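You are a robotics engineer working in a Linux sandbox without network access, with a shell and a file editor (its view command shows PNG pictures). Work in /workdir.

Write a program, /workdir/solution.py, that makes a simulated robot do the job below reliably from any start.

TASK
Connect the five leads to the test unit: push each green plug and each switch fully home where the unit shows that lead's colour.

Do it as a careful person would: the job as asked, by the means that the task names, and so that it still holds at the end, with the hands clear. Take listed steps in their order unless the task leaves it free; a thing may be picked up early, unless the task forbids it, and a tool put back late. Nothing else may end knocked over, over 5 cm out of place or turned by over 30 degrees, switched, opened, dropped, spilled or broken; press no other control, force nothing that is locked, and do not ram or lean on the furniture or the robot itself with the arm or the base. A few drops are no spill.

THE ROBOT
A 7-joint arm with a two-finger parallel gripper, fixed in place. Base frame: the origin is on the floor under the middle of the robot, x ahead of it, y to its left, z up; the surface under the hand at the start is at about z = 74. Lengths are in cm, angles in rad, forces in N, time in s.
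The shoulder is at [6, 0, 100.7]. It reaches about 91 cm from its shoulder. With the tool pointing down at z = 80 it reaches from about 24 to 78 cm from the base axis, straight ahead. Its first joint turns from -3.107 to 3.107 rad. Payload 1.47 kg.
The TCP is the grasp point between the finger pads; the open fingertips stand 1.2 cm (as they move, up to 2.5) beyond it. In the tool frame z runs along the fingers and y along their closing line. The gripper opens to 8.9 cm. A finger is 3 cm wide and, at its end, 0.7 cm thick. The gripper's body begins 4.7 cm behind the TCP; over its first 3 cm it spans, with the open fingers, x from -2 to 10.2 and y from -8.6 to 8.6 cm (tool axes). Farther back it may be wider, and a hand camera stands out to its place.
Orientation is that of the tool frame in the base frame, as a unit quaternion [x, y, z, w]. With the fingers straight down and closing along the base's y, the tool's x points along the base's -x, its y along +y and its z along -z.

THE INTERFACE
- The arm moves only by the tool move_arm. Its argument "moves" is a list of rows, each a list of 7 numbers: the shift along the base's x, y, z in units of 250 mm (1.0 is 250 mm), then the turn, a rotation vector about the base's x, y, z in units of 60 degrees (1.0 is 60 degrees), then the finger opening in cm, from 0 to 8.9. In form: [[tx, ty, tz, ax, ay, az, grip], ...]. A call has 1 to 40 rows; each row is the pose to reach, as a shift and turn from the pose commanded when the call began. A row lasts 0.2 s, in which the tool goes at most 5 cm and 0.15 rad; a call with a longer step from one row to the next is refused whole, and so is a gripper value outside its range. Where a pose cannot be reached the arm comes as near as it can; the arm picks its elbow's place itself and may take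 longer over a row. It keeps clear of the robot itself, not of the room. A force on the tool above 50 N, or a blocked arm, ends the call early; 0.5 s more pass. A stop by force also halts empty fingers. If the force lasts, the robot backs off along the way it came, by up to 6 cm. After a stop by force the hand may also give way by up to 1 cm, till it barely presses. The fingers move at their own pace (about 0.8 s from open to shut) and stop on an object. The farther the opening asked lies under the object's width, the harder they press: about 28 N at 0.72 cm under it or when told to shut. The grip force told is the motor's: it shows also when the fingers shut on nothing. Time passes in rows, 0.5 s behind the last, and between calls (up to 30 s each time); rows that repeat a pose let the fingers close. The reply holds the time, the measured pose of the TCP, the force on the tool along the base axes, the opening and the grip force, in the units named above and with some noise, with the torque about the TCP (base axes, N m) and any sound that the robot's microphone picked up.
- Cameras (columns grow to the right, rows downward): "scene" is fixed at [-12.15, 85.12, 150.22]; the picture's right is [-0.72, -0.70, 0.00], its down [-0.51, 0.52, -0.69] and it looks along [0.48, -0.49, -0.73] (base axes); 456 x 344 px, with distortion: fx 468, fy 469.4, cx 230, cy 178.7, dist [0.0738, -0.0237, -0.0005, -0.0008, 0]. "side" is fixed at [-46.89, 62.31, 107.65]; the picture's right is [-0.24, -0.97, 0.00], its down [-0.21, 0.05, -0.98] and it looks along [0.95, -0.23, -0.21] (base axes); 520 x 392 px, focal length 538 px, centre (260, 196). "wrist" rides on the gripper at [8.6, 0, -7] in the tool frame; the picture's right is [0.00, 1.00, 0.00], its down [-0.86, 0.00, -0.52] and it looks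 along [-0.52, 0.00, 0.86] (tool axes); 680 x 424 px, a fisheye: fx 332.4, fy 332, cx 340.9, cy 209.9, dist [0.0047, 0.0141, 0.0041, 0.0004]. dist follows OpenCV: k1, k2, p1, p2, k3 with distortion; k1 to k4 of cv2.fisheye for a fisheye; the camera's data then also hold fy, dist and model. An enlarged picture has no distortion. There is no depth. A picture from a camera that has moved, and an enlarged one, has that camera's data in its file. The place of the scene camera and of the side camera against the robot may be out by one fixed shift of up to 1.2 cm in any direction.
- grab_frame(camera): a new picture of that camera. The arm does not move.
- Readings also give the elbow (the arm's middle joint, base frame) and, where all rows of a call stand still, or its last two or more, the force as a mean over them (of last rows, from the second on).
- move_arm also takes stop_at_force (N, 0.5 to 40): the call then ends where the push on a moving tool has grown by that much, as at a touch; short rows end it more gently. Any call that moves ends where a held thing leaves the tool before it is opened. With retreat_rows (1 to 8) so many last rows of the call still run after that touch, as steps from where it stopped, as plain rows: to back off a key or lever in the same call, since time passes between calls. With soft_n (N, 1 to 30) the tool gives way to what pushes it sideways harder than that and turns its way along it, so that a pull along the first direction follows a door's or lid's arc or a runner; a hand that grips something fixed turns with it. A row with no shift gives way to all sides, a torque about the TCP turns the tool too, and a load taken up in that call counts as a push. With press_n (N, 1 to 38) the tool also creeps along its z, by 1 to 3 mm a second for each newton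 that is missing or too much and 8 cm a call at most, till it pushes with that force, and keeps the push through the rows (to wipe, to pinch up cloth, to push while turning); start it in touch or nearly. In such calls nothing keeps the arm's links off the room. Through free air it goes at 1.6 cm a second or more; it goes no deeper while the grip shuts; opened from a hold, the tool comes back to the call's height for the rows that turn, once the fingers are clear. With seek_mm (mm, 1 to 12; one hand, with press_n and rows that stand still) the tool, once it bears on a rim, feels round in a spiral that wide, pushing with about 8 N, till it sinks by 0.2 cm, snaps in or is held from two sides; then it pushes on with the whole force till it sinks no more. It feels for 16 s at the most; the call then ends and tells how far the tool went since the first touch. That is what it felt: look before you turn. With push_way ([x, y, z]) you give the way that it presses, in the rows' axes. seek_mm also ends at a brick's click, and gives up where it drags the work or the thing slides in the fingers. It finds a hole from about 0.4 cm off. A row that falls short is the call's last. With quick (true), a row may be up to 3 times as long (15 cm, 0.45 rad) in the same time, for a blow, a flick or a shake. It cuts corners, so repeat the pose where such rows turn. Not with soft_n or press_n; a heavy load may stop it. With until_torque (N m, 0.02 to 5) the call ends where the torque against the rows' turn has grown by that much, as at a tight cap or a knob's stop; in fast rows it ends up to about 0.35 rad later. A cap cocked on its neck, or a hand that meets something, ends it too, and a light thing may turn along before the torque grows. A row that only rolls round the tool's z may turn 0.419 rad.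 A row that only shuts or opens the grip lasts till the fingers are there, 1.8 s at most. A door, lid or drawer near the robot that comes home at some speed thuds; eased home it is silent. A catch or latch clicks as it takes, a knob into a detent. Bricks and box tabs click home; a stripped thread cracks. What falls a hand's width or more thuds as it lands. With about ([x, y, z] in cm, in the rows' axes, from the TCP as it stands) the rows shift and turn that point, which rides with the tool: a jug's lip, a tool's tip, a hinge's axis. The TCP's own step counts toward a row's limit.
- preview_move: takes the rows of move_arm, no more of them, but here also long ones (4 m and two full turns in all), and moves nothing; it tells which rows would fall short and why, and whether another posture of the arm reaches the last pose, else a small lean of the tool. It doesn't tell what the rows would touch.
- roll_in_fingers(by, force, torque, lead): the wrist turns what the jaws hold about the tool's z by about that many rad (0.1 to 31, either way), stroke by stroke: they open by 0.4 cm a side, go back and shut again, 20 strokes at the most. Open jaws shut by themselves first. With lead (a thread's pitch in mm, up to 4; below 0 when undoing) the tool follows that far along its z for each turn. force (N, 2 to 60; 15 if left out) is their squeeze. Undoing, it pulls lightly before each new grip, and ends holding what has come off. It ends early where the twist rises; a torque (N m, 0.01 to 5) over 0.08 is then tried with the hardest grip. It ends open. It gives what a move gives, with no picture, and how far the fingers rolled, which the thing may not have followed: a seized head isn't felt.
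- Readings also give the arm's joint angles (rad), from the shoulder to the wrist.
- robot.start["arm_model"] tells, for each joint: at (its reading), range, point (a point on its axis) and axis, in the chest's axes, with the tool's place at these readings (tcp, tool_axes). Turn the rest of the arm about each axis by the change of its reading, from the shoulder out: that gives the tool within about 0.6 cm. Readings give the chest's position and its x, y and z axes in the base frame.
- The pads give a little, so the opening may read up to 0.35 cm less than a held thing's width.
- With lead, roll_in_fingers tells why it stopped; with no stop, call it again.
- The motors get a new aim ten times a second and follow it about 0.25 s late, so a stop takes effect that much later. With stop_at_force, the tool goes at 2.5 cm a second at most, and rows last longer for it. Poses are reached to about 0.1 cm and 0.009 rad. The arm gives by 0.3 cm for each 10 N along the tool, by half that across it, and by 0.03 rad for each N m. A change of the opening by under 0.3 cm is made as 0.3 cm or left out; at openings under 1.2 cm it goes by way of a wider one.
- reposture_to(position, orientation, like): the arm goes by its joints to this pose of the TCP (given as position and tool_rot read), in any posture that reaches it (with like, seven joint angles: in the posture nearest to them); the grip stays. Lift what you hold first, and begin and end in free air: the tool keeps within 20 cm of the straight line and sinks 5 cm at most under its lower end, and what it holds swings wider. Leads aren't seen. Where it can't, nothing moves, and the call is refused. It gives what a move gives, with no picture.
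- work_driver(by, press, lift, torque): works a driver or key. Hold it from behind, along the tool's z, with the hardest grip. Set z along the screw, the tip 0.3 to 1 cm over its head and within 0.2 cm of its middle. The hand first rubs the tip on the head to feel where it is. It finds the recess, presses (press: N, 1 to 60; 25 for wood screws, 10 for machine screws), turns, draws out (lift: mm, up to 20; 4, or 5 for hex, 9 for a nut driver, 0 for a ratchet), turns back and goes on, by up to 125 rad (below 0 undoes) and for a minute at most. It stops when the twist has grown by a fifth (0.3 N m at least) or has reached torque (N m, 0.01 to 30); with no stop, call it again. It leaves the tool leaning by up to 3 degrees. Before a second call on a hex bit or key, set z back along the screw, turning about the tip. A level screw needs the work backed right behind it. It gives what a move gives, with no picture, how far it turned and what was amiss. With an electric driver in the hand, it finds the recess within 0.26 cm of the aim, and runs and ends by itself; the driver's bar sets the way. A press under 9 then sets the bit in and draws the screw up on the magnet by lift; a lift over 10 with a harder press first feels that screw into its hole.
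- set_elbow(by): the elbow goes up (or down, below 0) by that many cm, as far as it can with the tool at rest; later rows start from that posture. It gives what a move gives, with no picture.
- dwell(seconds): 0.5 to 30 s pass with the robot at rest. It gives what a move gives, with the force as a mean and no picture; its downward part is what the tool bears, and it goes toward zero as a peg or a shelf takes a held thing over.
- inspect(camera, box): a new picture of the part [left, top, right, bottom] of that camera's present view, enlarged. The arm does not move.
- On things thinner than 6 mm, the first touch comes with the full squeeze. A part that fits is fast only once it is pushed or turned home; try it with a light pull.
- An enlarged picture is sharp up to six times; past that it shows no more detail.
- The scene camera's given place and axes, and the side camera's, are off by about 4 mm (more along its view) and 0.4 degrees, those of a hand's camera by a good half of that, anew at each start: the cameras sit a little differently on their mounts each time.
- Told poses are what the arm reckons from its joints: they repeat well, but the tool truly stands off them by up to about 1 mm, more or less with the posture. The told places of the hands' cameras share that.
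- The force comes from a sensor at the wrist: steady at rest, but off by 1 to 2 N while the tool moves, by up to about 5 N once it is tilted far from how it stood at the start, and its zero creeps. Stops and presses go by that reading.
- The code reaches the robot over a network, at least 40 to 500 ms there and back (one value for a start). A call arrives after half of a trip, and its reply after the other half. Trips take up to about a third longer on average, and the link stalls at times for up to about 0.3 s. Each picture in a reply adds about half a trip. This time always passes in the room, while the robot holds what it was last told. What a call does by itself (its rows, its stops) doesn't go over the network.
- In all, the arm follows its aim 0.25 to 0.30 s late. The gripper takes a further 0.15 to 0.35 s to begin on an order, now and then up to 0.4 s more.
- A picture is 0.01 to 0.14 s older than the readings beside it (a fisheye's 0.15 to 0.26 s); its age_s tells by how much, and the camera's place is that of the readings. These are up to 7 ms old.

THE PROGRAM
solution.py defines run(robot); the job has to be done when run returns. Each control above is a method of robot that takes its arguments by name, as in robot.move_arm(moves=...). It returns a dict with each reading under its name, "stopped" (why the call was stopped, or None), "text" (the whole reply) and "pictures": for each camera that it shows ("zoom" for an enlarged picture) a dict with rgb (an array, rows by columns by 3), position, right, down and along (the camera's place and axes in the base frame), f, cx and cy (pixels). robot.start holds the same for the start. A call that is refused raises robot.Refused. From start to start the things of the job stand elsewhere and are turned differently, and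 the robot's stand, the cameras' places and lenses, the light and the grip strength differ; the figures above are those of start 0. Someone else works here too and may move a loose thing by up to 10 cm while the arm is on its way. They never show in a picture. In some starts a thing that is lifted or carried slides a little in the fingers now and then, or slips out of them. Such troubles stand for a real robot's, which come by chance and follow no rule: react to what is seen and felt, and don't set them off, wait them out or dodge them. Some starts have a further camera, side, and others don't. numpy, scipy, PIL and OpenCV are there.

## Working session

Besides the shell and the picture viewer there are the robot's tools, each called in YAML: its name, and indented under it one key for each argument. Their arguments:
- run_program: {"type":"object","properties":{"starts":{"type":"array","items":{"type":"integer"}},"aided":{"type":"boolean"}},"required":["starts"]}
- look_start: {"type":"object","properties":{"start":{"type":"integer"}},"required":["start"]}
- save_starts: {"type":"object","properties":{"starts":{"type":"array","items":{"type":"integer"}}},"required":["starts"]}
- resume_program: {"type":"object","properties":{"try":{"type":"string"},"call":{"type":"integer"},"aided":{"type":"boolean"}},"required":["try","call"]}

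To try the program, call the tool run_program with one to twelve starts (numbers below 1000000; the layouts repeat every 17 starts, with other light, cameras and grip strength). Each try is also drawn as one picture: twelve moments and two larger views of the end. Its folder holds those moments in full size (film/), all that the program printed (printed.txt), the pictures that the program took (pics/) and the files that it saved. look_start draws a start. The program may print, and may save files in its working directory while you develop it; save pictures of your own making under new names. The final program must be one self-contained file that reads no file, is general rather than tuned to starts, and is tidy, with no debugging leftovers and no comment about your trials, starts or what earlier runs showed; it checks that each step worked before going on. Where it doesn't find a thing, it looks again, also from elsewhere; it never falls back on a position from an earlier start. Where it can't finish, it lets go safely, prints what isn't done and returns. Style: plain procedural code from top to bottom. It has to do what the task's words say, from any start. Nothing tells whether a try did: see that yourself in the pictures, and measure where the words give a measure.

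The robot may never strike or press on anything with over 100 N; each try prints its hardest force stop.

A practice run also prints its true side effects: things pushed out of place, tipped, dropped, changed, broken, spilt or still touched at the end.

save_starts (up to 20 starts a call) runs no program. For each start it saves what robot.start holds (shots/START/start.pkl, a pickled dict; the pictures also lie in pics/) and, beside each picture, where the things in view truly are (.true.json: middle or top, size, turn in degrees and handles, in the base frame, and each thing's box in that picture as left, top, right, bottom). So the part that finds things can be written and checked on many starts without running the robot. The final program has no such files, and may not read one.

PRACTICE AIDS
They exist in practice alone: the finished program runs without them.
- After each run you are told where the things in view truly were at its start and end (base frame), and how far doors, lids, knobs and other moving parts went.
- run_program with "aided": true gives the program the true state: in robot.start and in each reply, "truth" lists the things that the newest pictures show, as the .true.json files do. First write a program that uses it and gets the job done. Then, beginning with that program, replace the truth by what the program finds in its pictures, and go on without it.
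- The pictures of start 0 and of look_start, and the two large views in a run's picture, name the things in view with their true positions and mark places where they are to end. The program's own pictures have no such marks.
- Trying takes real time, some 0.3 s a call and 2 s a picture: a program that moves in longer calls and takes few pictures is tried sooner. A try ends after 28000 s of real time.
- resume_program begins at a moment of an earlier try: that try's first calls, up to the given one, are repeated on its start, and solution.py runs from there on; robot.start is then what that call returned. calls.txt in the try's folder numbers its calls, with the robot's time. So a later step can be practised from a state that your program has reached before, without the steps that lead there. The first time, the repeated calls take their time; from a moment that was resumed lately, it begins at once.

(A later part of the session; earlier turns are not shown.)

```bash
cd /workdir && cat src/a_head.py src/b_pics.py src/c_model.py
```

```text
"""Connect the five leads to the test unit.

Lengths are in cm. A pose is a 4 x 4 matrix. A connector's frame has its origin at the tip of the nose, x pointing
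the way it is pushed and z up. The unit's frame has its origin midway between the sockets' mouths, x pointing into
the unit, y to the left and z up. The hand works with its camera on the side of the connector's nose.
"""
import collections
import itertools
import math

import cv2
import numpy as np
from scipy.spatial import ConvexHull
from scipy.spatial.transform import Rotation

COLOURS = ('red', 'orange', 'yellow', 'blue', 'white')
PAINT = {'red': (168, 56, 60), 'orange': (222, 110, 43), 'yellow': (205, 170, 45), 'blue': (52, 88, 174),
         'white': (206, 204, 196), 'green': (80, 165, 42), 'black': (48, 48, 48), 'hole': (20, 20, 20),
         'steel': (72, 70, 80), 'metal': (135, 130, 120), 'table': (105, 112, 112), 'top': (88, 98, 112)}

SURFACE = 74.0
SOCKET_HEIGHT = 4.0
SOCKET_PLACES = (23.5, 18.5, 13.5, 8.5, 3.5, -3.5, -8.5, -13.5, -18.5, -23.5)
LABEL_AT = (2.18, 2.99)
LABEL_SIZE = (2.678, 4.273)
FULL_OPENING = 8.9
WORK_OPENING = 2.8
BODY_OPENING = 2.6
CABLE_OPENING = 1.5
FINGER_REACH = 2.55
TRAVEL_HEIGHT = 11.0
CARRY_HEIGHT = 6.5
GRIP_HEIGHT = 0.36
NEAREST = 29.0
ARM_LENGTH = 64.5
WRIST_OFFSET = (7.6, 24.7)
CABLE_LENGTH = 45.0
HANGING_LENGTH = 43.2
CABLE_GAP = 2.0
WORK_AREA = (-30, 32)
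TABLE_EDGE = -35.5
SURVEY_SPOTS = ((-6.5, 19), (-6.5, 0), (-6.5, -19))

SHADES = COLOURS + ('green', 'dark', 'table', 'unseen')
CHART_CORNER = np.array([-44.0, -48.0])
CHART_STEP = 0.1
CHART_SHAPE = (520, 960)
CHART_LEVEL = 0.7 - SOCKET_HEIGHT

# grip: the TCP's place along the connector; depth: how far the nose goes into its socket
KINDS = {'plug': {'grip': -3.6, 'width': 1.41, 'depth': 0.75, 'length': 6.08, 'lying': 0.7},
         'switch': {'grip': -3.25, 'width': 1.61, 'depth': 0.75, 'length': 4.04, 'lying': 0.5}}


# Poses

def pose(at=(0, 0, 0), yaw=0.0, pitch=0.0, roll=0.0):
    """A pose from its place and angles; a positive pitch raises the x axis."""
    T = np.eye(4)
    T[:3, :3] = Rotation.from_euler('ZYX', [yaw, -pitch, roll]).as_matrix()
    T[:3, 3] = at
    return T


def angles(T):
    yaw, pitch, roll = Rotation.from_matrix(T[:3, :3]).as_euler('ZYX')
    return yaw, -pitch, roll


def wrapped(angle):
    return (angle + math.pi) % (2 * math.pi) - math.pi


def heading(yaw):
    return np.array([math.cos(yaw), math.sin(yaw)])


def apply(T, points):
    return np.asarray(points, float) @ T[:3, :3].T + T[:3, 3]


def inverse(T):
    return np.linalg.inv(T)


def hand(at, yaw=0.0, pitch=0.0, roll=0.0):
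    """The pose of a tool that points down, with its camera on the side that yaw points to."""
    return pose(at, yaw, pitch, roll) @ np.diag([1.0, -1.0, -1.0, 1.0])


def tool_pose(reading):
    T = np.eye(4)
    T[:3, :3] = Rotation.from_quat(reading['tool_rot']).as_matrix()
    T[:3, 3] = reading['position']
    return T


def camera_pose(picture):
    T = np.eye(4)
    T[:3] = np.array([picture[key] for key in ('right', 'down', 'along', 'position')], float).T
    return T


# Pictures

def make_view(picture, mount=np.eye(4)):
    """A picture with its camera's pose, corrected by the mount's error."""
    view = {key: picture.get(key) for key in ('rgb', 'f', 'fy', 'cx', 'cy', 'dist', 'model')}
    view['pose'] = camera_pose(picture) @ mount
    return view


def project(view, points):
    x, y, z = np.moveaxis(apply(inverse(view['pose']), points), -1, 0)
    k = view['dist']
    if view['model'] == 'fisheye':
        r = np.hypot(x, y) + 1e-12
        t = np.minimum(np.arctan2(r, z), 1.6)
        s = t * (1 + k[0] * t ** 2 + k[1] * t ** 4 + k[2] * t ** 6 + k[3] * t ** 8) / r
        a, b = x * s, y * s
    else:
        a, b = x / np.maximum(z, 1e-3), y / np.maximum(z, 1e-3)
        if k is not None:
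            r2 = np.minimum(a * a + b * b, 1.0)
            s = 1 + k[0] * r2 + k[1] * r2 * r2
            a, b = a * s, b * s
    return np.stack([view['f'] * a + view['cx'], (view['fy'] or view['f']) * b + view['cy']], -1)


def in_picture(view, pixels, margin=2):
    height, width = view['rgb'].shape[:2]
    return ((pixels > margin) & (pixels < [width - 1 - margin, height - 1 - margin])).all(-1)


def sample(image, pixels):
    pixels = np.clip(pixels, -1e4, 1e4).astype(np.float32)
    return cv2.remap(image, pixels[..., 0], pixels[..., 1], cv2.INTER_LINEAR, borderMode=cv2.BORDER_REPLICATE)


def grid(xs, ys, z, step):
    x, y = np.meshgrid(np.arange(*xs, step), np.arange(*ys, step), indexing='ij')
    return np.stack([x, y, np.full(x.shape, float(z))], -1)


def features(rgb):
    """Brightness and two measures of hue that don't depend on it."""
    r, g, b = np.moveaxis(np.asarray(rgb, np.float32), -1, 0)
    peak = np.maximum(np.maximum(r, g), b) + 20
    return np.stack([0.45 * np.log(peak / 130), (r - g) / peak, ((r + g) / 2 - b) / peak], -1)


def balance(rgb, ground):
    """Scales the colours so that the given ground colour becomes that of the table."""
    return np.asarray(rgb, np.float32) * np.float32(np.array(PAINT['table']) / np.maximum(ground, 10))


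# Solid models: lists of convex parts. A part without paint only hides what lies behind it.

def solid(paint, corners):
    """The convex hull of some corners, with its faces and its edges."""
    hull = ConvexHull(corners)
    edges = {tuple(sorted(set(hull.simplices[i]) & set(hull.simplices[j])))
             for i, around in enumerate(hull.neighbors) for j in around
             if hull.equations[i, :3] @ hull.equations[j, :3] < 0.99999}
    faces = np.unique(hull.equations.round(7), axis=0)
    return {'paint': paint, 'corners': corners, 'edges': np.array(sorted(edges)), 'faces': faces}


def block(paint, xs, width, height, bevel=0.0, at=(0, 0)):
    """A box around the x axis with bevelled edges."""
    half = np.array([xs[1] - xs[0], width, height]) / 2
    signs = np.array(list(itertools.product((-1, 1), repeat=3)))
    corners = np.vstack([signs * (half - bevel * (1 - axis)) for axis in np.eye(3)[:3 if bevel else 1]])
    return solid(paint, corners + (np.mean(xs), *at))


def circle(count=20):
    t = np.arange(count) * 2 * np.pi / count
    return np.c_[np.cos(t), np.sin(t)]


def rod(paint, *sections):
    """A round part around the x axis, from pairs of x and radius."""
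    return solid(paint, np.vstack([np.insert(radius * circle(), 0, x, 1) for x, radius in sections]))


def decal(paint, outline, z):
    return solid(paint, np.vstack([np.insert(outline, 2, level, 1) for level in (z - 0.004, z)]))


def connector_model(kind, colour, sleeve='steel'):
    if kind == 'plug':
        parts = [block('green', (-0.9, 0), 1.012, 0.919, 0.074),
                 block('green', (-1.892, -0.798), 1.2, 1.4, 0.046),
                 rod(colour, (-2.7, 0.38), (-1.75, 0.425)),
                 rod(sleeve, (-5.536, 0.62), (-5.466, 0.686), (-2.758, 0.686), (-2.688, 0.62)),
                 rod(colour, (-6.076, 0.259), (-5.35, 0.466))]
        for side in (-1, 1):
            screw = (-1.343, side * 0.26)
            parts += [block('hole', (-0.01, 0.005), 0.261, 0.327, at=(side * 0.262, -0.055)),
                      decal('hole', 0.195 * circle(10) + screw, 0.712),
                      decal('white', 0.137 * circle(10) + screw, 0.716)]
    else:
        parts = [block('black', (-0.9, -0.063), 2.056, 0.659, 0.051),
                 block('metal', (-0.2, 0), 1.729, 0.41),
                 block(colour, (-1.534, -0.828), 2.394, 0.984, 0.078),
                 block(colour, (-3.416, -1.1), 1.589, 0.963, 0.158),
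                 rod(colour, (-4.035, 0.259), (-3.25, 0.466))]
        parts += [decal('hole', 0.119 * circle(10) + (-0.611, side * 0.479), 0.335) for side in (-1, 1)]
    tail = -KINDS[kind]['length']
    return parts + [rod(None, (tail - 2, 0.22), (tail, 0.22))]


def finger_model(opening):
    parts = []
    for side in (-1, 1):
        inner = 0.03 + side * opening / 2
        parts += [block('black', (-1.5, 1.5), 0.632, 1.6, at=(inner + side * 0.499, 0.347)),
                  block('black', (-1.385, 1.385), 0.183, 1.6, at=(inner + side * 0.092, 0.282)),
                  block(None, (-1.55, 1.55), 0.9, 3.0, at=(inner + side * 0.41, -1.95))]
    return parts


def label_model(colours, places):
    outline = np.vstack([0.35 * circle(12) + np.multiply(corner, np.array(LABEL_SIZE) / 2 - 0.35)
                         for corner in itertools.product((-1, 1), repeat=2)])
    return [decal(colour, outline + (LABEL_AT[0], y), LABEL_AT[1]) for colour, y in zip(colours, places)]


UNIT_BODY = block(None, (0.2, 14), 56, 7, at=(0, -0.5))
OPEN_FINGERS = [solid(None, np.array([(x, side * y, z) for x in (-1.8, 1.8)
                                      for y, z in ((4.2, 1.4), (5.5, 1.4), (8.0, -2.5), (8.6, -6), (4.2, -6))]))
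                for side in (-1, 1)]


def cast(parts, eye, rays):
    """The part that each ray meets first (-1 for none), and how many ray lengths away."""
    nearest, which = np.full(len(rays), np.inf), np.full(len(rays), -1)
    for k, part in enumerate(parts):
        slope = rays @ part['faces'][:, :3].T
        t = -(part['faces'] @ (*eye, 1)) / np.where(np.abs(slope) < 1e-12, 1e-12, slope)
        enter, leave = np.where(slope < 0, t, -np.inf).max(1), np.where(slope >= 0, t, np.inf).min(1)
        hit = (enter < leave) & (enter > 0) & (enter < nearest)
        nearest[hit], which[hit] = enter[hit], k
    return which, nearest


def visible_edges(parts, eye, ground, step=0.08):
    """Points on the edges that show from the eye, the way across each edge, and the change of colour that way."""
    a, b = np.concatenate([part['corners'][part['edges'].T] for part in parts if part['paint']], 1)
    length = np.linalg.norm(b - a, axis=1)
    count = np.where(length < 0.02, 0, np.maximum(1, np.round(length / step))).astype(int)
    edge = np.repeat(np.arange(len(a)), count)
    share = (np.arange(len(edge)) - np.repeat(np.cumsum(count) - count, count) + 0.5) / count[edge]
    points = a[edge] + share[:, None] * (b - a)[edge]
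    rays = points - eye
    across = np.cross(rays, (b - a)[edge])
    across /= np.linalg.norm(across, axis=1)[:, None] + 1e-9
    (one, t_one), (other, t_other) = (cast(parts, eye, rays + shift * across) for shift in (0.002, -0.002))
    looks = features([PAINT.get(part['paint'], [np.nan] * 3) for part in parts] + [PAINT[ground]])
    change = np.nan_to_num(looks[one] - looks[other])
    in_front = np.abs(np.minimum(t_one, t_other) - 1) * np.linalg.norm(rays, axis=1) < 0.03
    shown = in_front & (np.linalg.norm(change, axis=1) > 0.08)
    return points[shown], across[shown], change[shown]


def edge_profiles(view, parts, place, ground, reach):
    """How much of the expected change of colour the picture shows at each distance across each edge."""
    if 'features' not in view:
        view['features'] = cv2.GaussianBlur(features(view['rgb']), (0, 0), 1.0)
    eye = apply(inverse(place), view['pose'][:3, 3])
    points, across, change = visible_edges(parts, eye, ground)
    inside = in_picture(view, project(view, apply(place, points)), 4)
    points, across, change = points[inside], across[inside], change[inside]
    if len(points) < 10:
        return None
    pixel = np.linalg.norm(points - eye, axis=1).mean() / view['f']
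    half = max(1, round(max(0.025, reach / 10) / pixel))
    steps = math.ceil(reach / pixel) + 1
    distances = np.arange(-steps - half, steps + half + 1) * pixel
    lines = points[:, None] + distances[None, :, None] * across[:, None]
    seen = sample(view['features'], project(view, apply(place, lines)))
    wanted = change / (change ** 2).sum(1)[:, None]
    strength = np.einsum('nsk,nk->ns', seen[:, 2 * half:] - seen[:, :-2 * half], wanted)
    return points, across, distances[half:-half], strength


def shift_onto_edges(view, parts, place, reach, ground='table'):
    """Slides a model in its own xy plane to where its edges suit the picture best."""
    profiles = edge_profiles(view, parts, place, ground, 1.5 * reach)
    if profiles is None:
        return place
    _, across, distances, strength = profiles
    shifts = grid((-reach, reach), (-reach, reach), 0, reach / 15).reshape(-1, 3)
    index = np.round((across @ shifts.T - distances[0]) / (distances[1] - distances[0])).astype(int)
    score = np.take_along_axis(np.clip(strength, 0, 0.5), np.clip(index, 0, len(distances) - 1), 1).sum(0)
    return place @ pose(shifts[np.argmax(score)])


def fit(view, parts, start, spread, reaches, ground='table', pivot=(0, 0, 0)):
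    """Moves a model till its edges lie on the picture's. Returns its pose and the share of its edges that were found.

    spread tells how far it may be from start: along its x, y, z, and turned about those axes through the pivot.
    """
    stiffness = 1 / np.square(spread)
    moved, place, share = np.zeros(6), start, 0.0
    for reach in reaches:
        profiles = edge_profiles(view, parts, place, ground, reach)
        if profiles is None:
            return start, 0.0
        points, across, distances, strength = profiles
        rows = np.arange(len(points))
        k = 1 + np.argmax((strength * (1 - 0.6 * (distances / distances[-1]) ** 2))[:, 1:-1], 1)
        before, peak, after = strength[rows, k - 1], strength[rows, k], strength[rows, k + 1]
        between = np.clip(0.5 * (after - before) / np.maximum(2 * peak - before - after, 1e-6), -0.7, 0.7)
        pixel = distances[1] - distances[0]
        error = distances[k] + between * pixel
        weight = np.clip(peak / 0.25, 0, 1) / (1 + (2.5 * error / reach) ** 2) ** 2
        jacobian = np.c_[across, np.cross(points - pivot, across)]
        weighted = jacobian.T * weight / (0.03 + reach / 3) ** 2
        moved += np.linalg.solve(weighted @ jacobian + np.diag(stiffness), weighted @ error - stiffness * moved)
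        change = pose(moved[:3] + pivot)
        change[:3, :3] = Rotation.from_rotvec(moved[3:]).as_matrix()
        place = start @ change @ pose(-np.array(pivot, float))
        share = np.mean((peak > 0.12) & (np.abs(error) < max(0.05, pixel)))
    return place, share
```

```bash
cd /workdir && cat src/d_arm.py src/e_unit.py src/f_chart.py
```

```text
# The arm

def rows_to(job, target, step, hold):
    now = tool_pose(job['reading'])
    shift = target[:3, 3] - now[:3, 3]
    turn = Rotation.from_matrix(target[:3, :3] @ now[:3, :3].T).as_rotvec()
    count = max(min(math.ceil(np.linalg.norm(shift) / step), 36 - hold), math.ceil(np.linalg.norm(turn) / 0.12), 1)
    shares = [k / count for k in range(1, count + 1)] + [1.0] * hold
    return [[*map(float, shift * s / 25), *map(float, turn * s / (math.pi / 3)), job['opening']] for s in shares]


def move(job, target, step=3.5, hold=1, **options):
    """Moves the tool in a straight line. Returns False if the move was stopped on the way."""
    job['reading'] = job['robot'].move_arm(moves=rows_to(job, target, step, hold), **options)
    return job['reading']['stopped'] is None


def here(job):
    return tool_pose(job['reading'])


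def distance_to(job, target):
    return np.linalg.norm(target[:3, 3] - here(job)[:3, 3])


def move_exactly(job, target):
    for _ in range(3):
        move(job, target)
        if distance_to(job, target) < 0.04:
            break
    return distance_to(job, target) < 0.3


def set_opening(job, opening):
    job['opening'] = opening
    move(job, here(job), hold=4)


def rise(job, height=TRAVEL_HEIGHT, step=2.5):
    missing = job['table'] + height - here(job)[2, 3]
    if missing > 0.3:
        move(job, pose((0, 0, missing)) @ here(job), step, hold=0)


def look(job, at=None, size=0.0):
    """A picture from the hand's camera: all of it, or enlarged to show size cm around a point."""
    if at is None:
        picture = job['robot'].grab_frame(camera='wrist')['pictures']['wrist']
    else:
        lens = dict(job['lens'], pose=here(job) @ job['camera'] @ job['mount'])
        half = min(lens['f'] * size / np.linalg.norm(at - lens['pose'][:3, 3]), 200)
        middle = np.clip(project(lens, at), half, np.array(lens['rgb'].shape[1::-1]) - half)
        box = [int(round(v)) for v in (*(middle - half), *(middle + half))]
        picture = job['robot'].inspect(camera='wrist', box=box)['pictures']['zoom']
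    return make_view(picture, job['mount'])


def hand_for_view(job, point, height, yaw, pitch=0.3):
    """The tool's pose that puts the camera at a height straight above a point."""
    tool = hand((0, 0, 0), yaw, pitch)
    return pose(np.array(point) + (0, 0, height) - (tool @ job['camera'])[:3, 3]) @ tool


def within_reach(job, tool):
    """A pose of the downward tool, moved toward the shoulder or away from the base as far as the arm needs."""
    out, up = tool[:2, 3] - job['shoulder'][:2], tool[2, 3] + WRIST_OFFSET[1] - job['shoulder'][2]
    farthest = WRIST_OFFSET[0] + math.sqrt(ARM_LENGTH ** 2 - up ** 2)
    place = job['shoulder'][:2] + out * min(1, farthest / np.linalg.norm(out))
    return pose((*(place * max(1, NEAREST / np.linalg.norm(place)) - tool[:2, 3]), 0)) @ tool


def go_over(job, target):
    """Takes the hand to a pose high over the table, in a posture that leaves the wrist room to turn."""
    roll = job['reading']['joint angles'][6]
    if abs(roll) > 1.8:
        move(job, here(job) @ pose(yaw=-roll), hold=0)
    move(job, target, hold=2)
    if distance_to(job, target) < 1 and np.abs(job['reading']['joint angles'])[[2, 4]].max() < 1.7:
        return
    debug('  reposture', distance_to(job, target), job['reading']['joint angles'])
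    above = pose((0, 0, 6)) @ target
    azimuth = math.atan2(target[1, 3], target[0, 3])
    move(job, above)
    try:
        job['reading'] = job['robot'].reposture_to(
            position=above[:3, 3].tolist(), orientation=Rotation.from_matrix(above[:3, :3]).as_quat().tolist(),
            like=[azimuth, 0.0, 0.0, 1.8, 0.0, 1.3, wrapped(azimuth - angles(target @ hand((0, 0, 0)))[0])])
    except job['robot'].Refused:
        job['reading'] = job['robot'].set_elbow(by=10)
    move(job, target, hold=2)
# Finding the unit and the camera's true place

def nearest_hue(looks, names):
    hues = features([PAINT[name] for name in names])[:, 1:]
    return np.argmax(looks[..., 1:] @ (hues / np.linalg.norm(hues, axis=1)[:, None]).T, -1)


def label_spots(view):
    """The middles of all spots of strong colour that have a label's size, taken to lie at the labels' height."""
    points = grid((-40, 100), (-100, 100), SURFACE + SOCKET_HEIGHT + LABEL_AT[1], 0.25)
    pixels = project(view, points)
    seen = in_picture(view, pixels)
    if not seen.any():
        return []
    rgb = sample(view['rgb'], pixels)
    looks = features(balance(rgb, np.median(rgb[seen], 0)))
    hue = nearest_hue(looks, ('red', 'orange', 'yellow', 'blue', 'green'))
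    strong = seen & (np.hypot(looks[..., 1], looks[..., 2]) > 0.3)
    spots = []
    for k in range(4):
        mask = cv2.morphologyEx((strong & (hue == k)).astype(np.uint8), cv2.MORPH_OPEN,
                                cv2.getStructuringElement(cv2.MORPH_ELLIPSE, (7, 7)))
        _, _, stats, middles = cv2.connectedComponentsWithStats(mask)
        spots += [points[0, 0, :2] + 0.25 * middle[::-1]
                  for middle, area in zip(middles[1:], stats[1:, 4] / 16) if 6 < area < 20]
    return spots


def rough_unit(view):
    """The unit's pose from its row of labels, or None if too few of them show."""
    spots = np.array(label_spots(view)).reshape(-1, 2)
    places = np.array(SOCKET_PLACES)
    best, unit = 5.5, None
    for one, other in itertools.permutations(spots, 2):
        span = np.linalg.norm(one - other)
        left = (one - other) / max(span, 1e-6)
        ahead = np.array([left[1], -left[0]])
        if span < 12 or ahead @ one < 0:
            continue
        for a, b in itertools.combinations(places, 2):
            if abs(a - b - span) > 1.2:
                continue
            middle = (one + other) / 2 - left * (a + b) / 2
            gaps = np.linalg.norm(spots - (middle + places[:, None] * left)[:, None], axis=2).min(1)
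            score = np.clip(1.5 - gaps, 0, 1).sum() - 0.01 * np.minimum(gaps, 1.5).sum()
            if score > best:
                best = score
                unit = pose((*(middle - ahead * LABEL_AT[0]), SURFACE + SOCKET_HEIGHT), math.atan2(ahead[1], ahead[0]))
    return unit


def search_unit(job):
    for picture in job['robot'].start['pictures'].values():
        unit = rough_unit(make_view(picture))
        if unit is not None:
            return unit
    for azimuth in (0.4, 1.0, -0.3, -0.9):
        go_over(job, pose(yaw=azimuth) @ hand((45, 0, SURFACE + 32), 0, 0.5))
        for camera in ('wrist', 'scene'):
            unit = rough_unit(make_view(job['robot'].grab_frame(camera=camera)['pictures'][camera]))
            if unit is not None:
                return unit
    return None


def calibrate_camera(job, view):
    """Finds how the hand's camera sits on its mount from the open fingertips in its picture."""
    told = view['pose'] @ inverse(job['mount'])
    tool = told @ inverse(job['camera'])
    view = dict(view, pose=told)
    parts = finger_model(job['reading']['gripper_width'])
    starts = [shift_onto_edges(view, parts, pose(told[:3, 2] * nearer) @ tool, 0.8) for nearer in (-0.6, -0.2, 0.2, 0.6)]
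    seen, share = max((fit(view, parts, start, (0.6, 0.6, 0.6, 0.004, 0.004, 0.004), (0.4, 0.3, 0.2, 0.1, 0.06, 0.06),
                           pivot=job['camera'][:3, 3]) for start in starts), key=lambda result: result[1])
    if share > 0.7:
        job['mount'] = inverse(told) @ tool @ inverse(seen) @ told
    return share > 0.7


def table_colour(job, view):
    """The usual colour of the table in a picture, taken where the unit doesn't hide it."""
    points = apply(job['unit'], grid((-32, -3), (-36, 36), -SOCKET_HEIGHT, 0.4))
    pixels = project(view, points)
    seen = in_picture(view, pixels)
    return np.median(sample(view['rgb'], pixels)[seen], 0) if seen.sum() > 20 else np.median(view['rgb'], (0, 1))


def paint_at(job, view, points, names):
    """Which of some paints a picture shows at some points."""
    seen = np.median(sample(view['rgb'], project(view, points)).reshape(-1, 3), 0)
    gaps = features(balance(seen, table_colour(job, view))) - features([PAINT[name] for name in names])
    return names[np.argmin(np.linalg.norm(gaps, axis=1))]


def read_labels(job, view):
    x, z = LABEL_AT
    return [paint_at(job, view, apply(job['unit'], grid((x - 0.6, x + 0.6), (y - 1, y + 1), z, 0.2)), COLOURS)
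            for y in SOCKET_PLACES]


def green_side(job, view):
    """Which half of the row has the green sockets: 1 for the left, -1 for the right."""
    ground = table_colour(job, view)
    green = 0
    for y in SOCKET_PLACES:
        points = apply(job['unit'] @ pose((0, y, 0), pitch=math.pi / 2), grid((-1, 1), (-1.2, 1.2), 0, 0.1))
        looks = features(balance(sample(view['rgb'], project(view, points)), ground))
        green += np.sign(y) * np.mean(np.linalg.norm(looks[..., 1:] - features(PAINT['green'])[1:], axis=-1) < 0.2)
    return np.sign(green)


def survey_unit(job):
    """Measures the unit and lists its sockets by kind and colour. Returns False if it can't be made out."""
    job['unit'] = search_unit(job)
    if job['unit'] is None:
        return False
    yaw = angles(job['unit'])[0]
    go_over(job, hand_for_view(job, apply(job['unit'], (-7, 0, 0)), 26, yaw, 0.4))
    set_opening(job, FULL_OPENING)
    for aside, height in ((0, 0), (3, 2), (-3, 4)):
        move(job, hand_for_view(job, apply(job['unit'], (-7, aside, 0)), 26 + height, yaw, 0.4))
        view = look(job)
        if not calibrate_camera(job, view):
            continue
        view = look(job)
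        unit = rough_unit(view)
        if unit is None:
            continue
        job['unit'] = unit
        colours = read_labels(job, view)
        unit, share = fit(view, label_model(colours, SOCKET_PLACES), unit, (1, 1, 1, 1e-4, 1e-4, 0.05),
                          (0.8, 0.6, 0.4, 0.3, 0.2, 0.2), 'top')
        job['unit'] = unit
        side = green_side(job, view)
        sockets = {('plug' if y * side > 0 else 'switch', colour): y for colour, y in zip(colours, SOCKET_PLACES)}
        debug('unit', unit[:3, 3], math.degrees(angles(unit)[0]), share, colours, side, job['mount'][:3, 3])
        if share > 0.5 and len(sockets) == len(SOCKET_PLACES):
            job.update(sockets=sockets, labels=label_model(colours, SOCKET_PLACES), table=unit[2, 3] - SOCKET_HEIGHT, yaw=angles(unit)[0])
            return True
    return False


# Charts: what a picture shows at each place of the table, as seen from above in the unit's frame

def cells(points):
    """The column and row in a chart of points in the unit's frame."""
    return (np.asarray(points)[..., 1::-1] - CHART_CORNER[::-1]) / CHART_STEP


def chart_points():
    return np.dstack([CHART_CORNER + CHART_STEP * np.moveaxis(np.indices(CHART_SHAPE), 0, -1), np.full(CHART_SHAPE, CHART_LEVEL)])


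def read_chart(chart, points):
    column, row = np.moveaxis(np.round(cells(points)).astype(int), -1, 0)
    return chart[np.clip(row, 0, chart.shape[0] - 1), np.clip(column, 0, chart.shape[1] - 1)]


def shadow(parts, place, eye):
    """The cells of a chart that a model hides from the eye."""
    mask = np.zeros(CHART_SHAPE, np.uint8)
    for part in parts:
        rays = apply(place, part['corners']) - eye
        outline = cells(eye + rays * (CHART_LEVEL - eye[2]) / np.minimum(rays[:, 2:], -1.0))
        cv2.fillConvexPoly(mask, cv2.convexHull(np.round(outline).astype(np.int32)), 1)
    return mask > 0


def disc(radius):
    size = 2 * round(radius / CHART_STEP) + 1
    return cv2.getStructuringElement(cv2.MORPH_ELLIPSE, (size, size))


def grown(mask, radius):
    return cv2.dilate(mask.astype(np.uint8), disc(radius)) > 0


def cleaned(mask):
    return cv2.morphologyEx(mask.astype(np.uint8), cv2.MORPH_OPEN, np.ones((3, 3))) > 0


def distances_from(mask):
    return np.minimum(CHART_STEP * cv2.distanceTransform((~mask).astype(np.uint8), cv2.DIST_L2, 5), 100)


def eye_of(job, view):
    return apply(inverse(job['unit']), view['pose'][:3, 3])


def make_chart(job, view):
    """For each cell, the index in SHADES of what the picture shows there."""
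    pixels = project(view, apply(job['unit'], chart_points()))
    eye = eye_of(job, view)
    tool = inverse(job['unit']) @ view['pose'] @ inverse(job['camera'] @ job['mount'])
    seen = in_picture(view, pixels) & ~shadow([UNIT_BODY], np.eye(4), eye) & ~shadow(OPEN_FINGERS, tool, eye)
    rgb = balance(sample(view['rgb'], pixels), table_colour(job, view))
    rgb[~seen] = PAINT['table']
    looks = cv2.GaussianBlur(features(rgb), (0, 0), 0.6)
    around = features(cv2.medianBlur(np.clip(rgb, 0, 255).astype(np.uint8), 45))
    lighter = looks[..., 0] - around[..., 0]
    chart = np.full(CHART_SHAPE, SHADES.index('table'), np.uint8)
    chart[lighter < -0.15] = SHADES.index('dark')
    chart[lighter > 0.06] = SHADES.index('white')
    names = ('red', 'orange', 'yellow', 'blue', 'green')
    hue = looks[..., 1:] - features(PAINT['table'])[1:]
    coloured = np.linalg.norm(hue, axis=-1) > 0.2
    chart[coloured] = np.array([SHADES.index(name) for name in names])[nearest_hue(looks[coloured], names)]
    large_things = np.linalg.norm(around[..., 1:] - features(PAINT['table'])[1:], axis=-1) > 0.3
    chart[~seen | grown(cv2.erode(large_things.astype(np.uint8), disc(1.2)), 2.6)] = SHADES.index('unseen')
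    return chart


def patch(xs, ys):
    """Points that fill a rectangle and its mirror image."""
    x, y = np.meshgrid(*(np.linspace(*span, 2 + int((span[1] - span[0]) / 0.3)) for span in (xs, ys)))
    return np.c_[np.r_[x.flat, x.flat], np.r_[y.flat, -y.ravel()]]


def turned(points, yaw):
    """Points in the plane, turned by each of some angles."""
    c, s = np.cos(yaw)[..., None], np.sin(yaw)[..., None]
    return np.stack([c * points[:, 0] - s * points[:, 1], s * points[:, 0] + c * points[:, 1]], -1)


def cell_places(mask, every=2):
    return CHART_CORNER + CHART_STEP * every * np.argwhere(mask[::every, ::every])


def shows(chart, *shades):
    return np.isin(chart, [SHADES.index(shade) for shade in shades])


def spot_connector(chart, end, where):
    """The pose in the unit's frame at which a chart looks most like a connector, and how much (0 to 1)."""
    kind, colour = end
    lead = shows(chart, colour)
    if kind == 'plug':
        core, anchor = shows(chart, 'green'), (-0.9, 0)
        marks = [(core, patch((-0.9, -0.2), (0.1, 0.35)), 1), (core, patch((-1.75, -1.0), (0.45, 0.5)), 0.5),
                 (lead, patch((-2.55, -2.15), (0.05, 0.25)), 2), (lead, patch((-6.1, -5.7), (0.0, 0.15)), 1.5),
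                 (shows(chart, 'white', 'dark', 'table'), patch((-5.1, -3.1), (0.1, 0.4)), 0.5)]
        beside = patch((0.4, 0.5), (0.1, 0.4))
    else:
        core, anchor = lead, (-1.9, 0)
        marks = [(shows(chart, 'dark'), patch((-0.6, -0.25), (0.15, 0.8)), 1), (lead, patch((-1.35, -1.0), (0.6, 1.05)), 1.5),
                 (lead, patch((-3.2, -1.2), (0.15, 0.65)), 2), (lead, patch((-4.1, -3.5), (0.0, 0.12)), 0.5)]
        beside = np.vstack([patch((-4.6, -2.2), (1.3, 1.4)), patch((-5.2, -4.0), (0.7, 0.9)), patch((-0.4, -0.1), (0.2, 1.0))])
    seeds = cell_places((cv2.blur(core.astype(np.float32), (9, 9)) > 0.55) & where)
    if not len(seeds):
        return None, 0.0
    yaws = np.arange(48) * 2 * np.pi / 48

    def share(mask, points):
        return read_chart(mask, seeds[:, None, None] + turned(points - anchor, yaws)).mean(-1)

    score = np.average([share(mask, points) for mask, points, _ in marks], 0, [weight for _, _, weight in marks])
    score -= 0.6 * share(core, beside)
    seed, k = np.unravel_index(np.argmax(score), score.shape)
    return pose((*seeds[seed], KINDS[kind]['lying'] - SOCKET_HEIGHT), yaws[k]) @ pose((-anchor[0], 0, 0)), score[seed, k]


def around_point(point, radius):
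    mask = np.zeros(CHART_SHAPE, np.uint8)
    return cv2.circle(mask, [int(v) for v in cells(point)], round(radius / CHART_STEP), 1, -1) > 0


def along_line(points, radius):
    mask = np.zeros(CHART_SHAPE, np.uint8)
    return grown(cv2.polylines(mask, [np.round(cells(points)).astype(np.int32)], False, 1), radius)


def trace_cable(chart, colour, tail, steps):
    """Follows a lead's cable backward from a connector's tail. Returns points 0.5 cm apart."""
    worth = shows(chart, colour) + 0.3 * shows(chart, 'dark') + 0.15 * shows(chart, *COLOURS)
    worth = cv2.GaussianBlur(worth.astype(np.float32), (0, 0), 1.5)
    bends = np.linspace(-0.36, 0.36, 7)
    paths, headings, scores = tail[None, None, :2, 3], np.array([angles(tail)[0] + math.pi]), np.zeros(1)
    for _ in range(steps):
        parent = np.repeat(np.arange(len(paths)), len(bends))
        headings = (headings[:, None] + bends).ravel()
        points = paths[parent, -1] + 0.5 * np.c_[np.cos(headings), np.sin(headings)]
        scores = (scores[:, None] - 2.0 * bends ** 2).ravel() + read_chart(worth, points)
        order = np.argsort(-scores)
        _, first = np.unique(np.round(np.c_[points, headings][order] / 0.12), axis=0, return_index=True)
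        keep = order[np.sort(first)[:150]]
        paths, headings, scores = np.concatenate([paths[parent[keep]], points[keep, None]], 1), headings[keep], scores[keep]
    return paths[0]
```

```bash
cd /workdir && cat src/g_find.py src/h_plan.py
```

```text
# Finding the connectors. An end is a pair of kind and colour; its place is its pose in the unit's frame.

def partner(end):
    return ('switch' if end[0] == 'plug' else 'plug'), end[1]


def name_of(end):
    return f"the {end[1]} lead's {end[0]}"


def home_place(job, end):
    return pose((KINDS[end[0]]['depth'], job['sockets'][end], 0))


def grip_point(end, place):
    return apply(place, (KINDS[end[0]]['grip'], 0, 0))


def footprint(end, place):
    return shadow(connector_model(*end)[:-1], place, place[:3, 3] + (0, 0, 1000))


def other_connectors(job, end):
    mask = np.zeros(CHART_SHAPE, bool)
    for other, place in job['loose'].items():
        if other != end:
            mask |= footprint(other, place)
    return mask


def cable_of(job, chart, end, place, steps):
    """The line from a connector's nose along its cable, as far as it lies on the table."""
    chart = np.where(other_connectors(job, end), SHADES.index('dark'), chart)
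    tail = place @ pose((-KINDS[end[0]]['length'], 0, 0))
    cable = trace_cable(chart, end[1], tail, steps)
    on_table = np.logical_and.accumulate(cable[:, 0] > TABLE_EDGE)
    return np.vstack([np.linspace(place[:2, 3], tail[:2, 3], 10), cable[1:][on_table[1:]]])


def view_from(job, point, height, yaw):
    """Takes the camera over a point of the unit's frame, or as near to that as leaves the arm room to fold."""
    point = apply(job['unit'], point)
    pitch = np.clip((np.linalg.norm(point[:2]) - 30) / 30, 0.05, 0.3)
    rise(job)
    job['opening'] = FULL_OPENING
    go_over(job, within_reach(job, hand_for_view(job, point, height, job['yaw'] + yaw, pitch)))


def socket_seen(job, view, end):
    """The pose of a socket's mouth, measured from the labels above it."""
    y = job['sockets'][end]
    near = [label for label, place in zip(job['labels'], SOCKET_PLACES) if abs(place - y) < 8]
    unit, share = fit(view, near, job['unit'], (0.3, 0.3, 0.3, 0.003, 0.002, 0.003), (0.4, 0.3, 0.2, 0.1, 0.1), 'top', (0, y, 0))
    return pose(apply(unit if share > 0.5 else job['unit'], (0, y, 0)), job['yaw'])


def depth_in_socket(job, view, end):
    """How deep a connector is seen to sit in its socket, or None if it isn't there."""
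    mouth = job['unit'] @ pose((0, job['sockets'][end], 0))
    parts = connector_model(*end, sleeve=None) + [block(None, (0, 1), 4, 2)]
    fits = [fit(view, parts, mouth @ pose((depth, 0, 0)), (0.4, 0.1, 0.05, 0.01, 0.02, 0.02), (0.3, 0.2, 0.1, 0.1), pivot=(-1, 0, 0))
            for depth in (KINDS[end[0]]['depth'], 0.3)]
    place, share = max(fits, key=lambda result: result[1])
    marks = (((-2.5, -2.1), 0.4), ((-5.9, -5.6), 0.35)) if end[0] == 'plug' else (((-2.2, -1.2), 0.48), ((-3.2, -2.4), 0.48))
    coloured = sum(paint_at(job, view, apply(place, grid(xs, (-0.15, 0.16), z, 0.1)), COLOURS + ('table', 'black')) == end[1]
                   for xs, z in marks)
    job['dev'].append('%s%s %.2f %d' % (end[1][0], end[0][0], share, coloured))  # dev
    there = coloured > 0 and share > 0.15 if end in job['snapped'] else coloured > 1 and share > 0.3
    return apply(inverse(mouth), place[:3, 3])[0] if there else None


def survey_table(job, spots):
    """Looks at the table from above some spots and notes which connectors are in their sockets and where the others lie."""
    if apply(inverse(job['unit']), here(job)[:3, 3])[1] < 0:
        spots = spots[::-1]
    views = []
    for x, y in spots:
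        view_from(job, (x, y, -SOCKET_HEIGHT), 26, 0)
        views.append(look(job))
    eyes = np.array([eye_of(job, view) for view in views])
    job['dev'] = []  # dev
    job['depths'] = {}
    for end, y in job['sockets'].items():
        depth = depth_in_socket(job, views[np.argmin(np.linalg.norm(eyes - (-5, y, 0), axis=1))], end)
        if depth is not None:
            job['depths'][end] = depth
    charts = [make_chart(job, view) for view in views]
    distances = [np.linalg.norm(chart_points() - eye, axis=-1) + 1000 * shows(chart, 'unseen') for chart, eye in zip(charts, eyes)]
    job['chart'] = np.choose(np.argmin(distances, 0), charts)
    job['loose'] = {}
    scores = {}
    for chart, eye, distance in zip(charts, eyes, distances):
        where = distance < 42
        for end in job['depths']:
            where &= ~grown(shadow(connector_model(*end), home_place(job, end), eye), 0.3)
        for end in set(job['sockets']) - set(job['depths']):
            place, score = spot_connector(chart, end, where & ~job['false leads'].get(end, np.False_))
            if score > 0.55 and (score := score - 0.01 * read_chart(distance, place[:3, 3])) > scores.get(end, 0):
                scores[end], job['loose'][end] = score, place
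    job['cables'] = {end: cable_of(job, job['chart'], end, place, 44) for end, place in job['loose'].items()}
    dev_survey(job, views, scores)  # dev


def examine(job, end):
    """Takes a close look at a loose connector. Returns its place and a chart of its surroundings, or None."""
    rough = job['loose'][end]
    middle = grip_point(end, rough)
    view_from(job, middle, 19.5, np.clip(angles(rough)[0], -1.2, 1.2))
    view = look(job)
    chart = make_chart(job, view)
    where = around_point(middle, 12) & ~job['false leads'].get(end, np.False_)
    for other in job['depths']:
        where &= ~grown(shadow(connector_model(*other), home_place(job, other), eye_of(job, view)), 0.3)
    rough, score = spot_connector(chart, end, where)
    if score < 0.5:
        return None
    close = look(job, apply(job['unit'] @ rough, (-KINDS[end[0]]['length'] / 2, 0, 0)), 4.5)
    parts = connector_model(*end)
    start = shift_onto_edges(close, parts, job['unit'] @ rough, 0.6)
    place, share = fit(close, parts, start, (0.5, 0.5, 0.2, 0.2, 0.1, 0.15), (0.4, 0.3, 0.2, 0.1, 0.06, 0.06), pivot=(-2.5, 0, 0))
    place = inverse(job['unit']) @ place
    dev_close(job, end, view, close, place, score, share)  # dev
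    if share < 0.35:
        return None
    return place, chart, eye_of(job, view)
# Choosing what to take next, where to hold it and where to lay it

def cable_when_home(job, colour):
    """The bow that a lead's cable will make on the table once both its ends are home."""
    a, b = (apply(home_place(job, (kind, colour)), (-KINDS[kind]['length'], 0, 0))[:2] for kind in KINDS)
    t = np.linspace(0, 1, 60)[:, None]
    for bow in range(30, 0, -1):
        pulls = (0.9 * a + 0.1 * b - (bow, 0), 0.1 * a + 0.9 * b - (bow, 0))
        path = (1 - t) ** 3 * a + 3 * t * (1 - t) * ((1 - t) * pulls[0] + t * pulls[1]) + t ** 3 * b
        if np.linalg.norm(np.diff(path, axis=0), axis=1).sum() < CABLE_LENGTH:
            break
    return path


def lead_mask(job, colour):
    """The cells that a lead covers."""
    mask = np.zeros(CHART_SHAPE, bool)
    for end in itertools.product(KINDS, [colour]):
        if end in job['loose']:
            mask |= along_line(job['cables'][end], 0.2) | footprint(end, job['loose'][end])
        elif end in job['depths']:
            mask |= cleaned(shows(job['chart'], colour)) & (chart_points()[..., 0] > -28)
    return mask


def crossings(job, colour):
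    """For each other lead that a loose lead meets, the points where it does."""
    line = np.vstack([job['cables'][kind, colour] for kind in KINDS])
    meets = {other: line[read_chart(grown(lead_mask(job, other), 0.3), line)] for other in COLOURS if other != colour}
    return {other: points for other, points in meets.items() if len(points)}


def is_hooked(job, colour):
    return any(colour in pair for pair in job['hooked'])


def overlap(job, path, end):
    """How far a loose connector has to go back for a cable along this path to stay off it and off its own cable."""
    behind = np.arange(26.0)
    line = apply(job['loose'][end], np.outer(-behind, (1, 0, 0)))[:, :2]
    near = np.linalg.norm(line[:, None] - path, axis=2).min(1) < CABLE_GAP
    return behind[near].max() + 1 if near.any() else 0.0


def side_of(job, end):
    """1 if an end's socket is to the left of its partner's, else -1."""
    return np.sign(job['sockets'][end] - job['sockets'][partner(end)])


def leading_end(job, colour):
    """The end of a lead that gets to its socket without passing the other end, which would twist a loop into it."""
    def lead_over_partner(end):
        return side_of(job, end) * (job['sockets'][end] - grip_point(partner(end), job['loose'][partner(end)])[1])
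    return ('plug', colour) if is_hooked(job, colour) else max(((kind, colour) for kind in KINDS), key=lead_over_partner)


def choose_step(job, ends):
    """The connector to work on next, and the paths of the cables that it has to make way for (none if it is to go home).

    A lead that is begun is finished first. A lead caught under another is hard to get out, so the leads go in the
    order that needs the least making way, and whatever the next one would cover is moved back before.
    """
    colours = sorted({colour for kind, colour in ends if partner((kind, colour)) in ends})
    job['hooked'] |= {frozenset((colour, other)) for colour in colours for other in crossings(job, colour)}
    single = [end for end in ends if end[1] not in colours]
    if single:
        return min(single, key=lambda end: job['tries'][end]), []
    paths = {colour: cable_when_home(job, colour) for colour in colours}
    overlaps = {(colour, end): overlap(job, paths[colour], end) for colour in colours for end in ends}
    weights = np.array([2 if is_hooked(job, colour) else 1 for _, colour in ends])

    def earlier(order, end):
        return order[:order.index(end[1])]

    def trouble(order):
        shifts = np.array([max((overlaps[colour, end] for colour in earlier(order, end)), default=0) for end in ends])
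        return weights @ ((shifts > 0) + shifts ** 2 / 200) + job['tries'][leading_end(job, order[0])]

    order = min(itertools.permutations(colours), key=trouble)
    in_the_way = [end for end in ends if end[1] != order[0] and overlaps[order[0], end] and job['shifts'][end] < 3]
    debug('    order', ''.join(colour[0] for colour in order), trouble(order), *['%s %d' % (tag(end), overlaps[order[0], end]) for end in in_the_way], 'hooked', *[''.join(c[0] for c in p) for p in job['hooked']])
    if not in_the_way:
        return leading_end(job, order[0]), []
    end = max(in_the_way, key=lambda end: overlaps[order[0], end])
    return end, [paths[colour] for colour in earlier(order, end)]


def tall_things(job):
    mask = shadow([UNIT_BODY], np.eye(4), np.array([0, 0, 1000.0]))
    for end in job['depths']:
        mask |= footprint(end, home_place(job, end))
    return mask


def area_in(mask, place, xs, half_width):
    points = apply(place, grid(xs, (-half_width, half_width), 0, CHART_STEP))
    return read_chart(mask, points).sum() * CHART_STEP ** 2


def list_holds(job, end, place, chart, eye):
    """Places where the fingers could take a lead, from the connector's own grip backward along the cable.

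    Each has its pose, its distance behind the nose, the opening it needs and the area of what is in the fingers' way.
    On a connector the fingers stay above cables that lie beside it; on a cable they go down to the table.
    """
    kind, colour = end
    size = KINDS[kind]
    line = cable_of(job, chart, end, place, 36)
    lengths = np.r_[0, np.cumsum(np.linalg.norm(np.diff(line, axis=0), axis=1))]
    outline = shadow(connector_model(*end)[:-1], place, eye)
    own = shows(chart, colour) & (grown(outline, 0.35) | along_line(line, 0.5))
    if kind == 'plug':
        own |= shows(chart, 'green', 'white') & grown(outline, 0.35)
    cables = cleaned(shows(chart, *COLOURS) & ~own)
    on_top = cables & ~grown(~outline, 0.2)
    solids, tall = other_connectors(job, end), tall_things(job)
    holds = []
    for behind in np.arange(-size['grip'], max(lengths[-1] - 1.5, 4), 0.5):
        front, middle, back = np.array([np.interp(behind + np.array([-1.5, 0, 1.5]), lengths, axis) for axis in line.T]).T
        hold = pose((*(front + 2 * middle + back) / 4, -SOCKET_HEIGHT), math.atan2(*(front - back)[::-1]))
        on_body = behind < size['length'] + 0.8
        opening = BODY_OPENING if on_body else CABLE_OPENING
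        clutter = area_in(solids | (on_top if on_body else cables), hold, (-1.7, 1.7), opening / 2 + 0.75)
        clutter += area_in(tall, hold, (-1.9, 1.9), opening / 2 + 2)
        clutter += sum(np.linalg.norm(hold[:2, 3] - spot) < 1.2 for spot in job['failed holds'][end]) * 0.05
        cost = clutter + 0.03 * area_in(cables | solids, hold, (-2, 2), opening / 2 + 1.2) + 0.015 * behind
        if not holds:
            clutter += area_in(on_top, hold, (1.7, behind), 1.2)
        if on_body or area_in(own, hold, (-1.5, 1.5), 0.4) > 0.3:
            holds.append({'pose': hold, 'behind': behind, 'opening': opening, 'clutter': clutter, 'cost': cost})
    job['dev'] = (cables, on_top, line)  # dev
    return holds


def choose_resting_place(job, end, hold, paths):
    """Where to draw a hold to, so that the connector trails out onto a clear part of the table, behind some paths."""
    tall = tall_things(job)
    room = distances_from(tall | other_connectors(job, end) | cleaned(shows(job['chart'], 'unseen')))
    cables = np.any([lead_mask(job, colour) for colour in COLOURS if colour != end[1]], 0)
    if partner(end) in job['loose']:
        cables |= along_line(job['cables'][partner(end)][:40], 0.2)
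    room_from_cables = distances_from(cables)
    bows = np.zeros(CHART_SHAPE, np.uint8)
    for path in paths:
        cv2.fillPoly(bows, [np.round(cells(path)).astype(np.int32)], 1)
    room_behind_bows = distances_from(bows > 0) - distances_from(bows == 0)
    best, choice = -np.inf, None
    for turn, distance in itertools.product(np.linspace(-1.4, 1.4, 29), range(4, 26)):
        goal = hold['pose'] @ pose(yaw=turn) @ pose((-distance, 0, 0))
        x, y = goal[:2, 3]
        body = apply(goal, [(hold['behind'] - behind, 0, 0) for behind in (0, 1.5, 3, 4.5, 6)])
        way = np.linspace(hold['pose'][:3, 3], goal[:3, 3], 2 * distance)
        score = min(read_chart(room, body[1:4]).min(), 3.5) + min(read_chart(room, goal[:3, 3]), 2.5)
        score += 0.5 * min(read_chart(room_from_cables, body).min(), 2.5) - 0.3 * (read_chart(room_from_cables, way) < 0.25).sum()
        score -= 2 * max(CABLE_GAP + 1.5 - read_chart(room_behind_bows, body).min(), 0)
        score -= 0.08 * distance + abs(turn) + 2 * turn ** 2 + 1.5 * max(abs(angles(goal)[0]) - 0.8, 0)
        score -= 2 * (max(WORK_AREA[0] - x, 0) + max(x + 8, 0) + max(abs(y) - WORK_AREA[1], 0))
        score -= 2 * max(NEAREST - np.linalg.norm(apply(job['unit'], goal[:3, 3])[:2]), 0)
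        score -= 5 * read_chart(tall, way).any()
        if partner(end) in job['depths']:
            span = apply(home_place(job, partner(end)), (-10, 0, 0))[:2] - apply(goal, (-4, 0, 0))[:2]
            score -= max(hold['behind'] + np.linalg.norm(span) + 7 - CABLE_LENGTH, 0)
        if score > best:
            best, choice = score, goal
    return choice


def hand_at(job, hold, height):
    """The tool's pose with the middle of its fingertips at a height above a pose in the unit's frame."""
    place = job['unit'] @ hold
    return hand((*place[:2, 3], job['table'] + height), angles(place)[0], 0.06) @ pose((0, -job['centre'], -FINGER_REACH))


def choose_laying_way(job, end):
    """Poses and heights along an arc that lay a hanging lead down and bring its held end in front of its socket.

    The way begins flat, so that the hanging connector tips onto its underside as it meets the table.
    """
    solids = np.any([footprint(other, place) for other, place in job['loose'].items() if other[1] != end[1]] + [tall_things(job)], 0)
    room = distances_from(solids | cleaned(shows(job['chart'], 'unseen')))
    room_from_cables = distances_from(np.any([lead_mask(job, colour) for colour in COLOURS if colour != end[1]], 0))
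    heights = dict(zip((0, 4, 8, 10, 12), (HANGING_LENGTH + 2, HANGING_LENGTH - 3, 27, 17, CARRY_HEIGHT + 1)))
    best, choice = -np.inf, None
    for first, last, x, aside in itertools.product(np.linspace(1.2, 2.4, 7), np.linspace(0.3, 1.8, 6), (-12, -15, -18), (-4, 0, 4, 8, 12)):
        yaws = side_of(job, end) * np.linspace(first, last, 13)
        points = np.cumsum([2.8 * heading(yaw) for yaw in yaws], 0)
        points += (x, job['sockets'][end] + side_of(job, end) * aside) - points[-1]
        way = [(pose((*points[k], -SOCKET_HEIGHT), yaws[k]), height) for k, height in heights.items()]
        tools = [hand_at(job, *stop) for stop in way]
        landing = points[0] + np.outer((-7, -4, -1), heading(yaws[0]))
        score = min(read_chart(room, landing).min(), 4) + 0.7 * min(read_chart(room_from_cables, landing).min(), 2.5)
        score += 0.5 * min(read_chart(room, points).min(), 2) - 0.1 * abs(aside) - 0.5 * abs(first - 1.9) - 0.3 * abs(last - 0.9)
        score -= max(np.linalg.norm(within_reach(job, tool)[:3, 3] - tool[:3, 3]) for tool in tools)
        score -= max(landing[:, 0].max() + 9, 0) + max(WORK_AREA[0] - points[:, 0].min(), 0) + max(abs(points[:, 1]).max() - 26, 0)
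        if score > best:
            best, choice = score, way
    return choice
```

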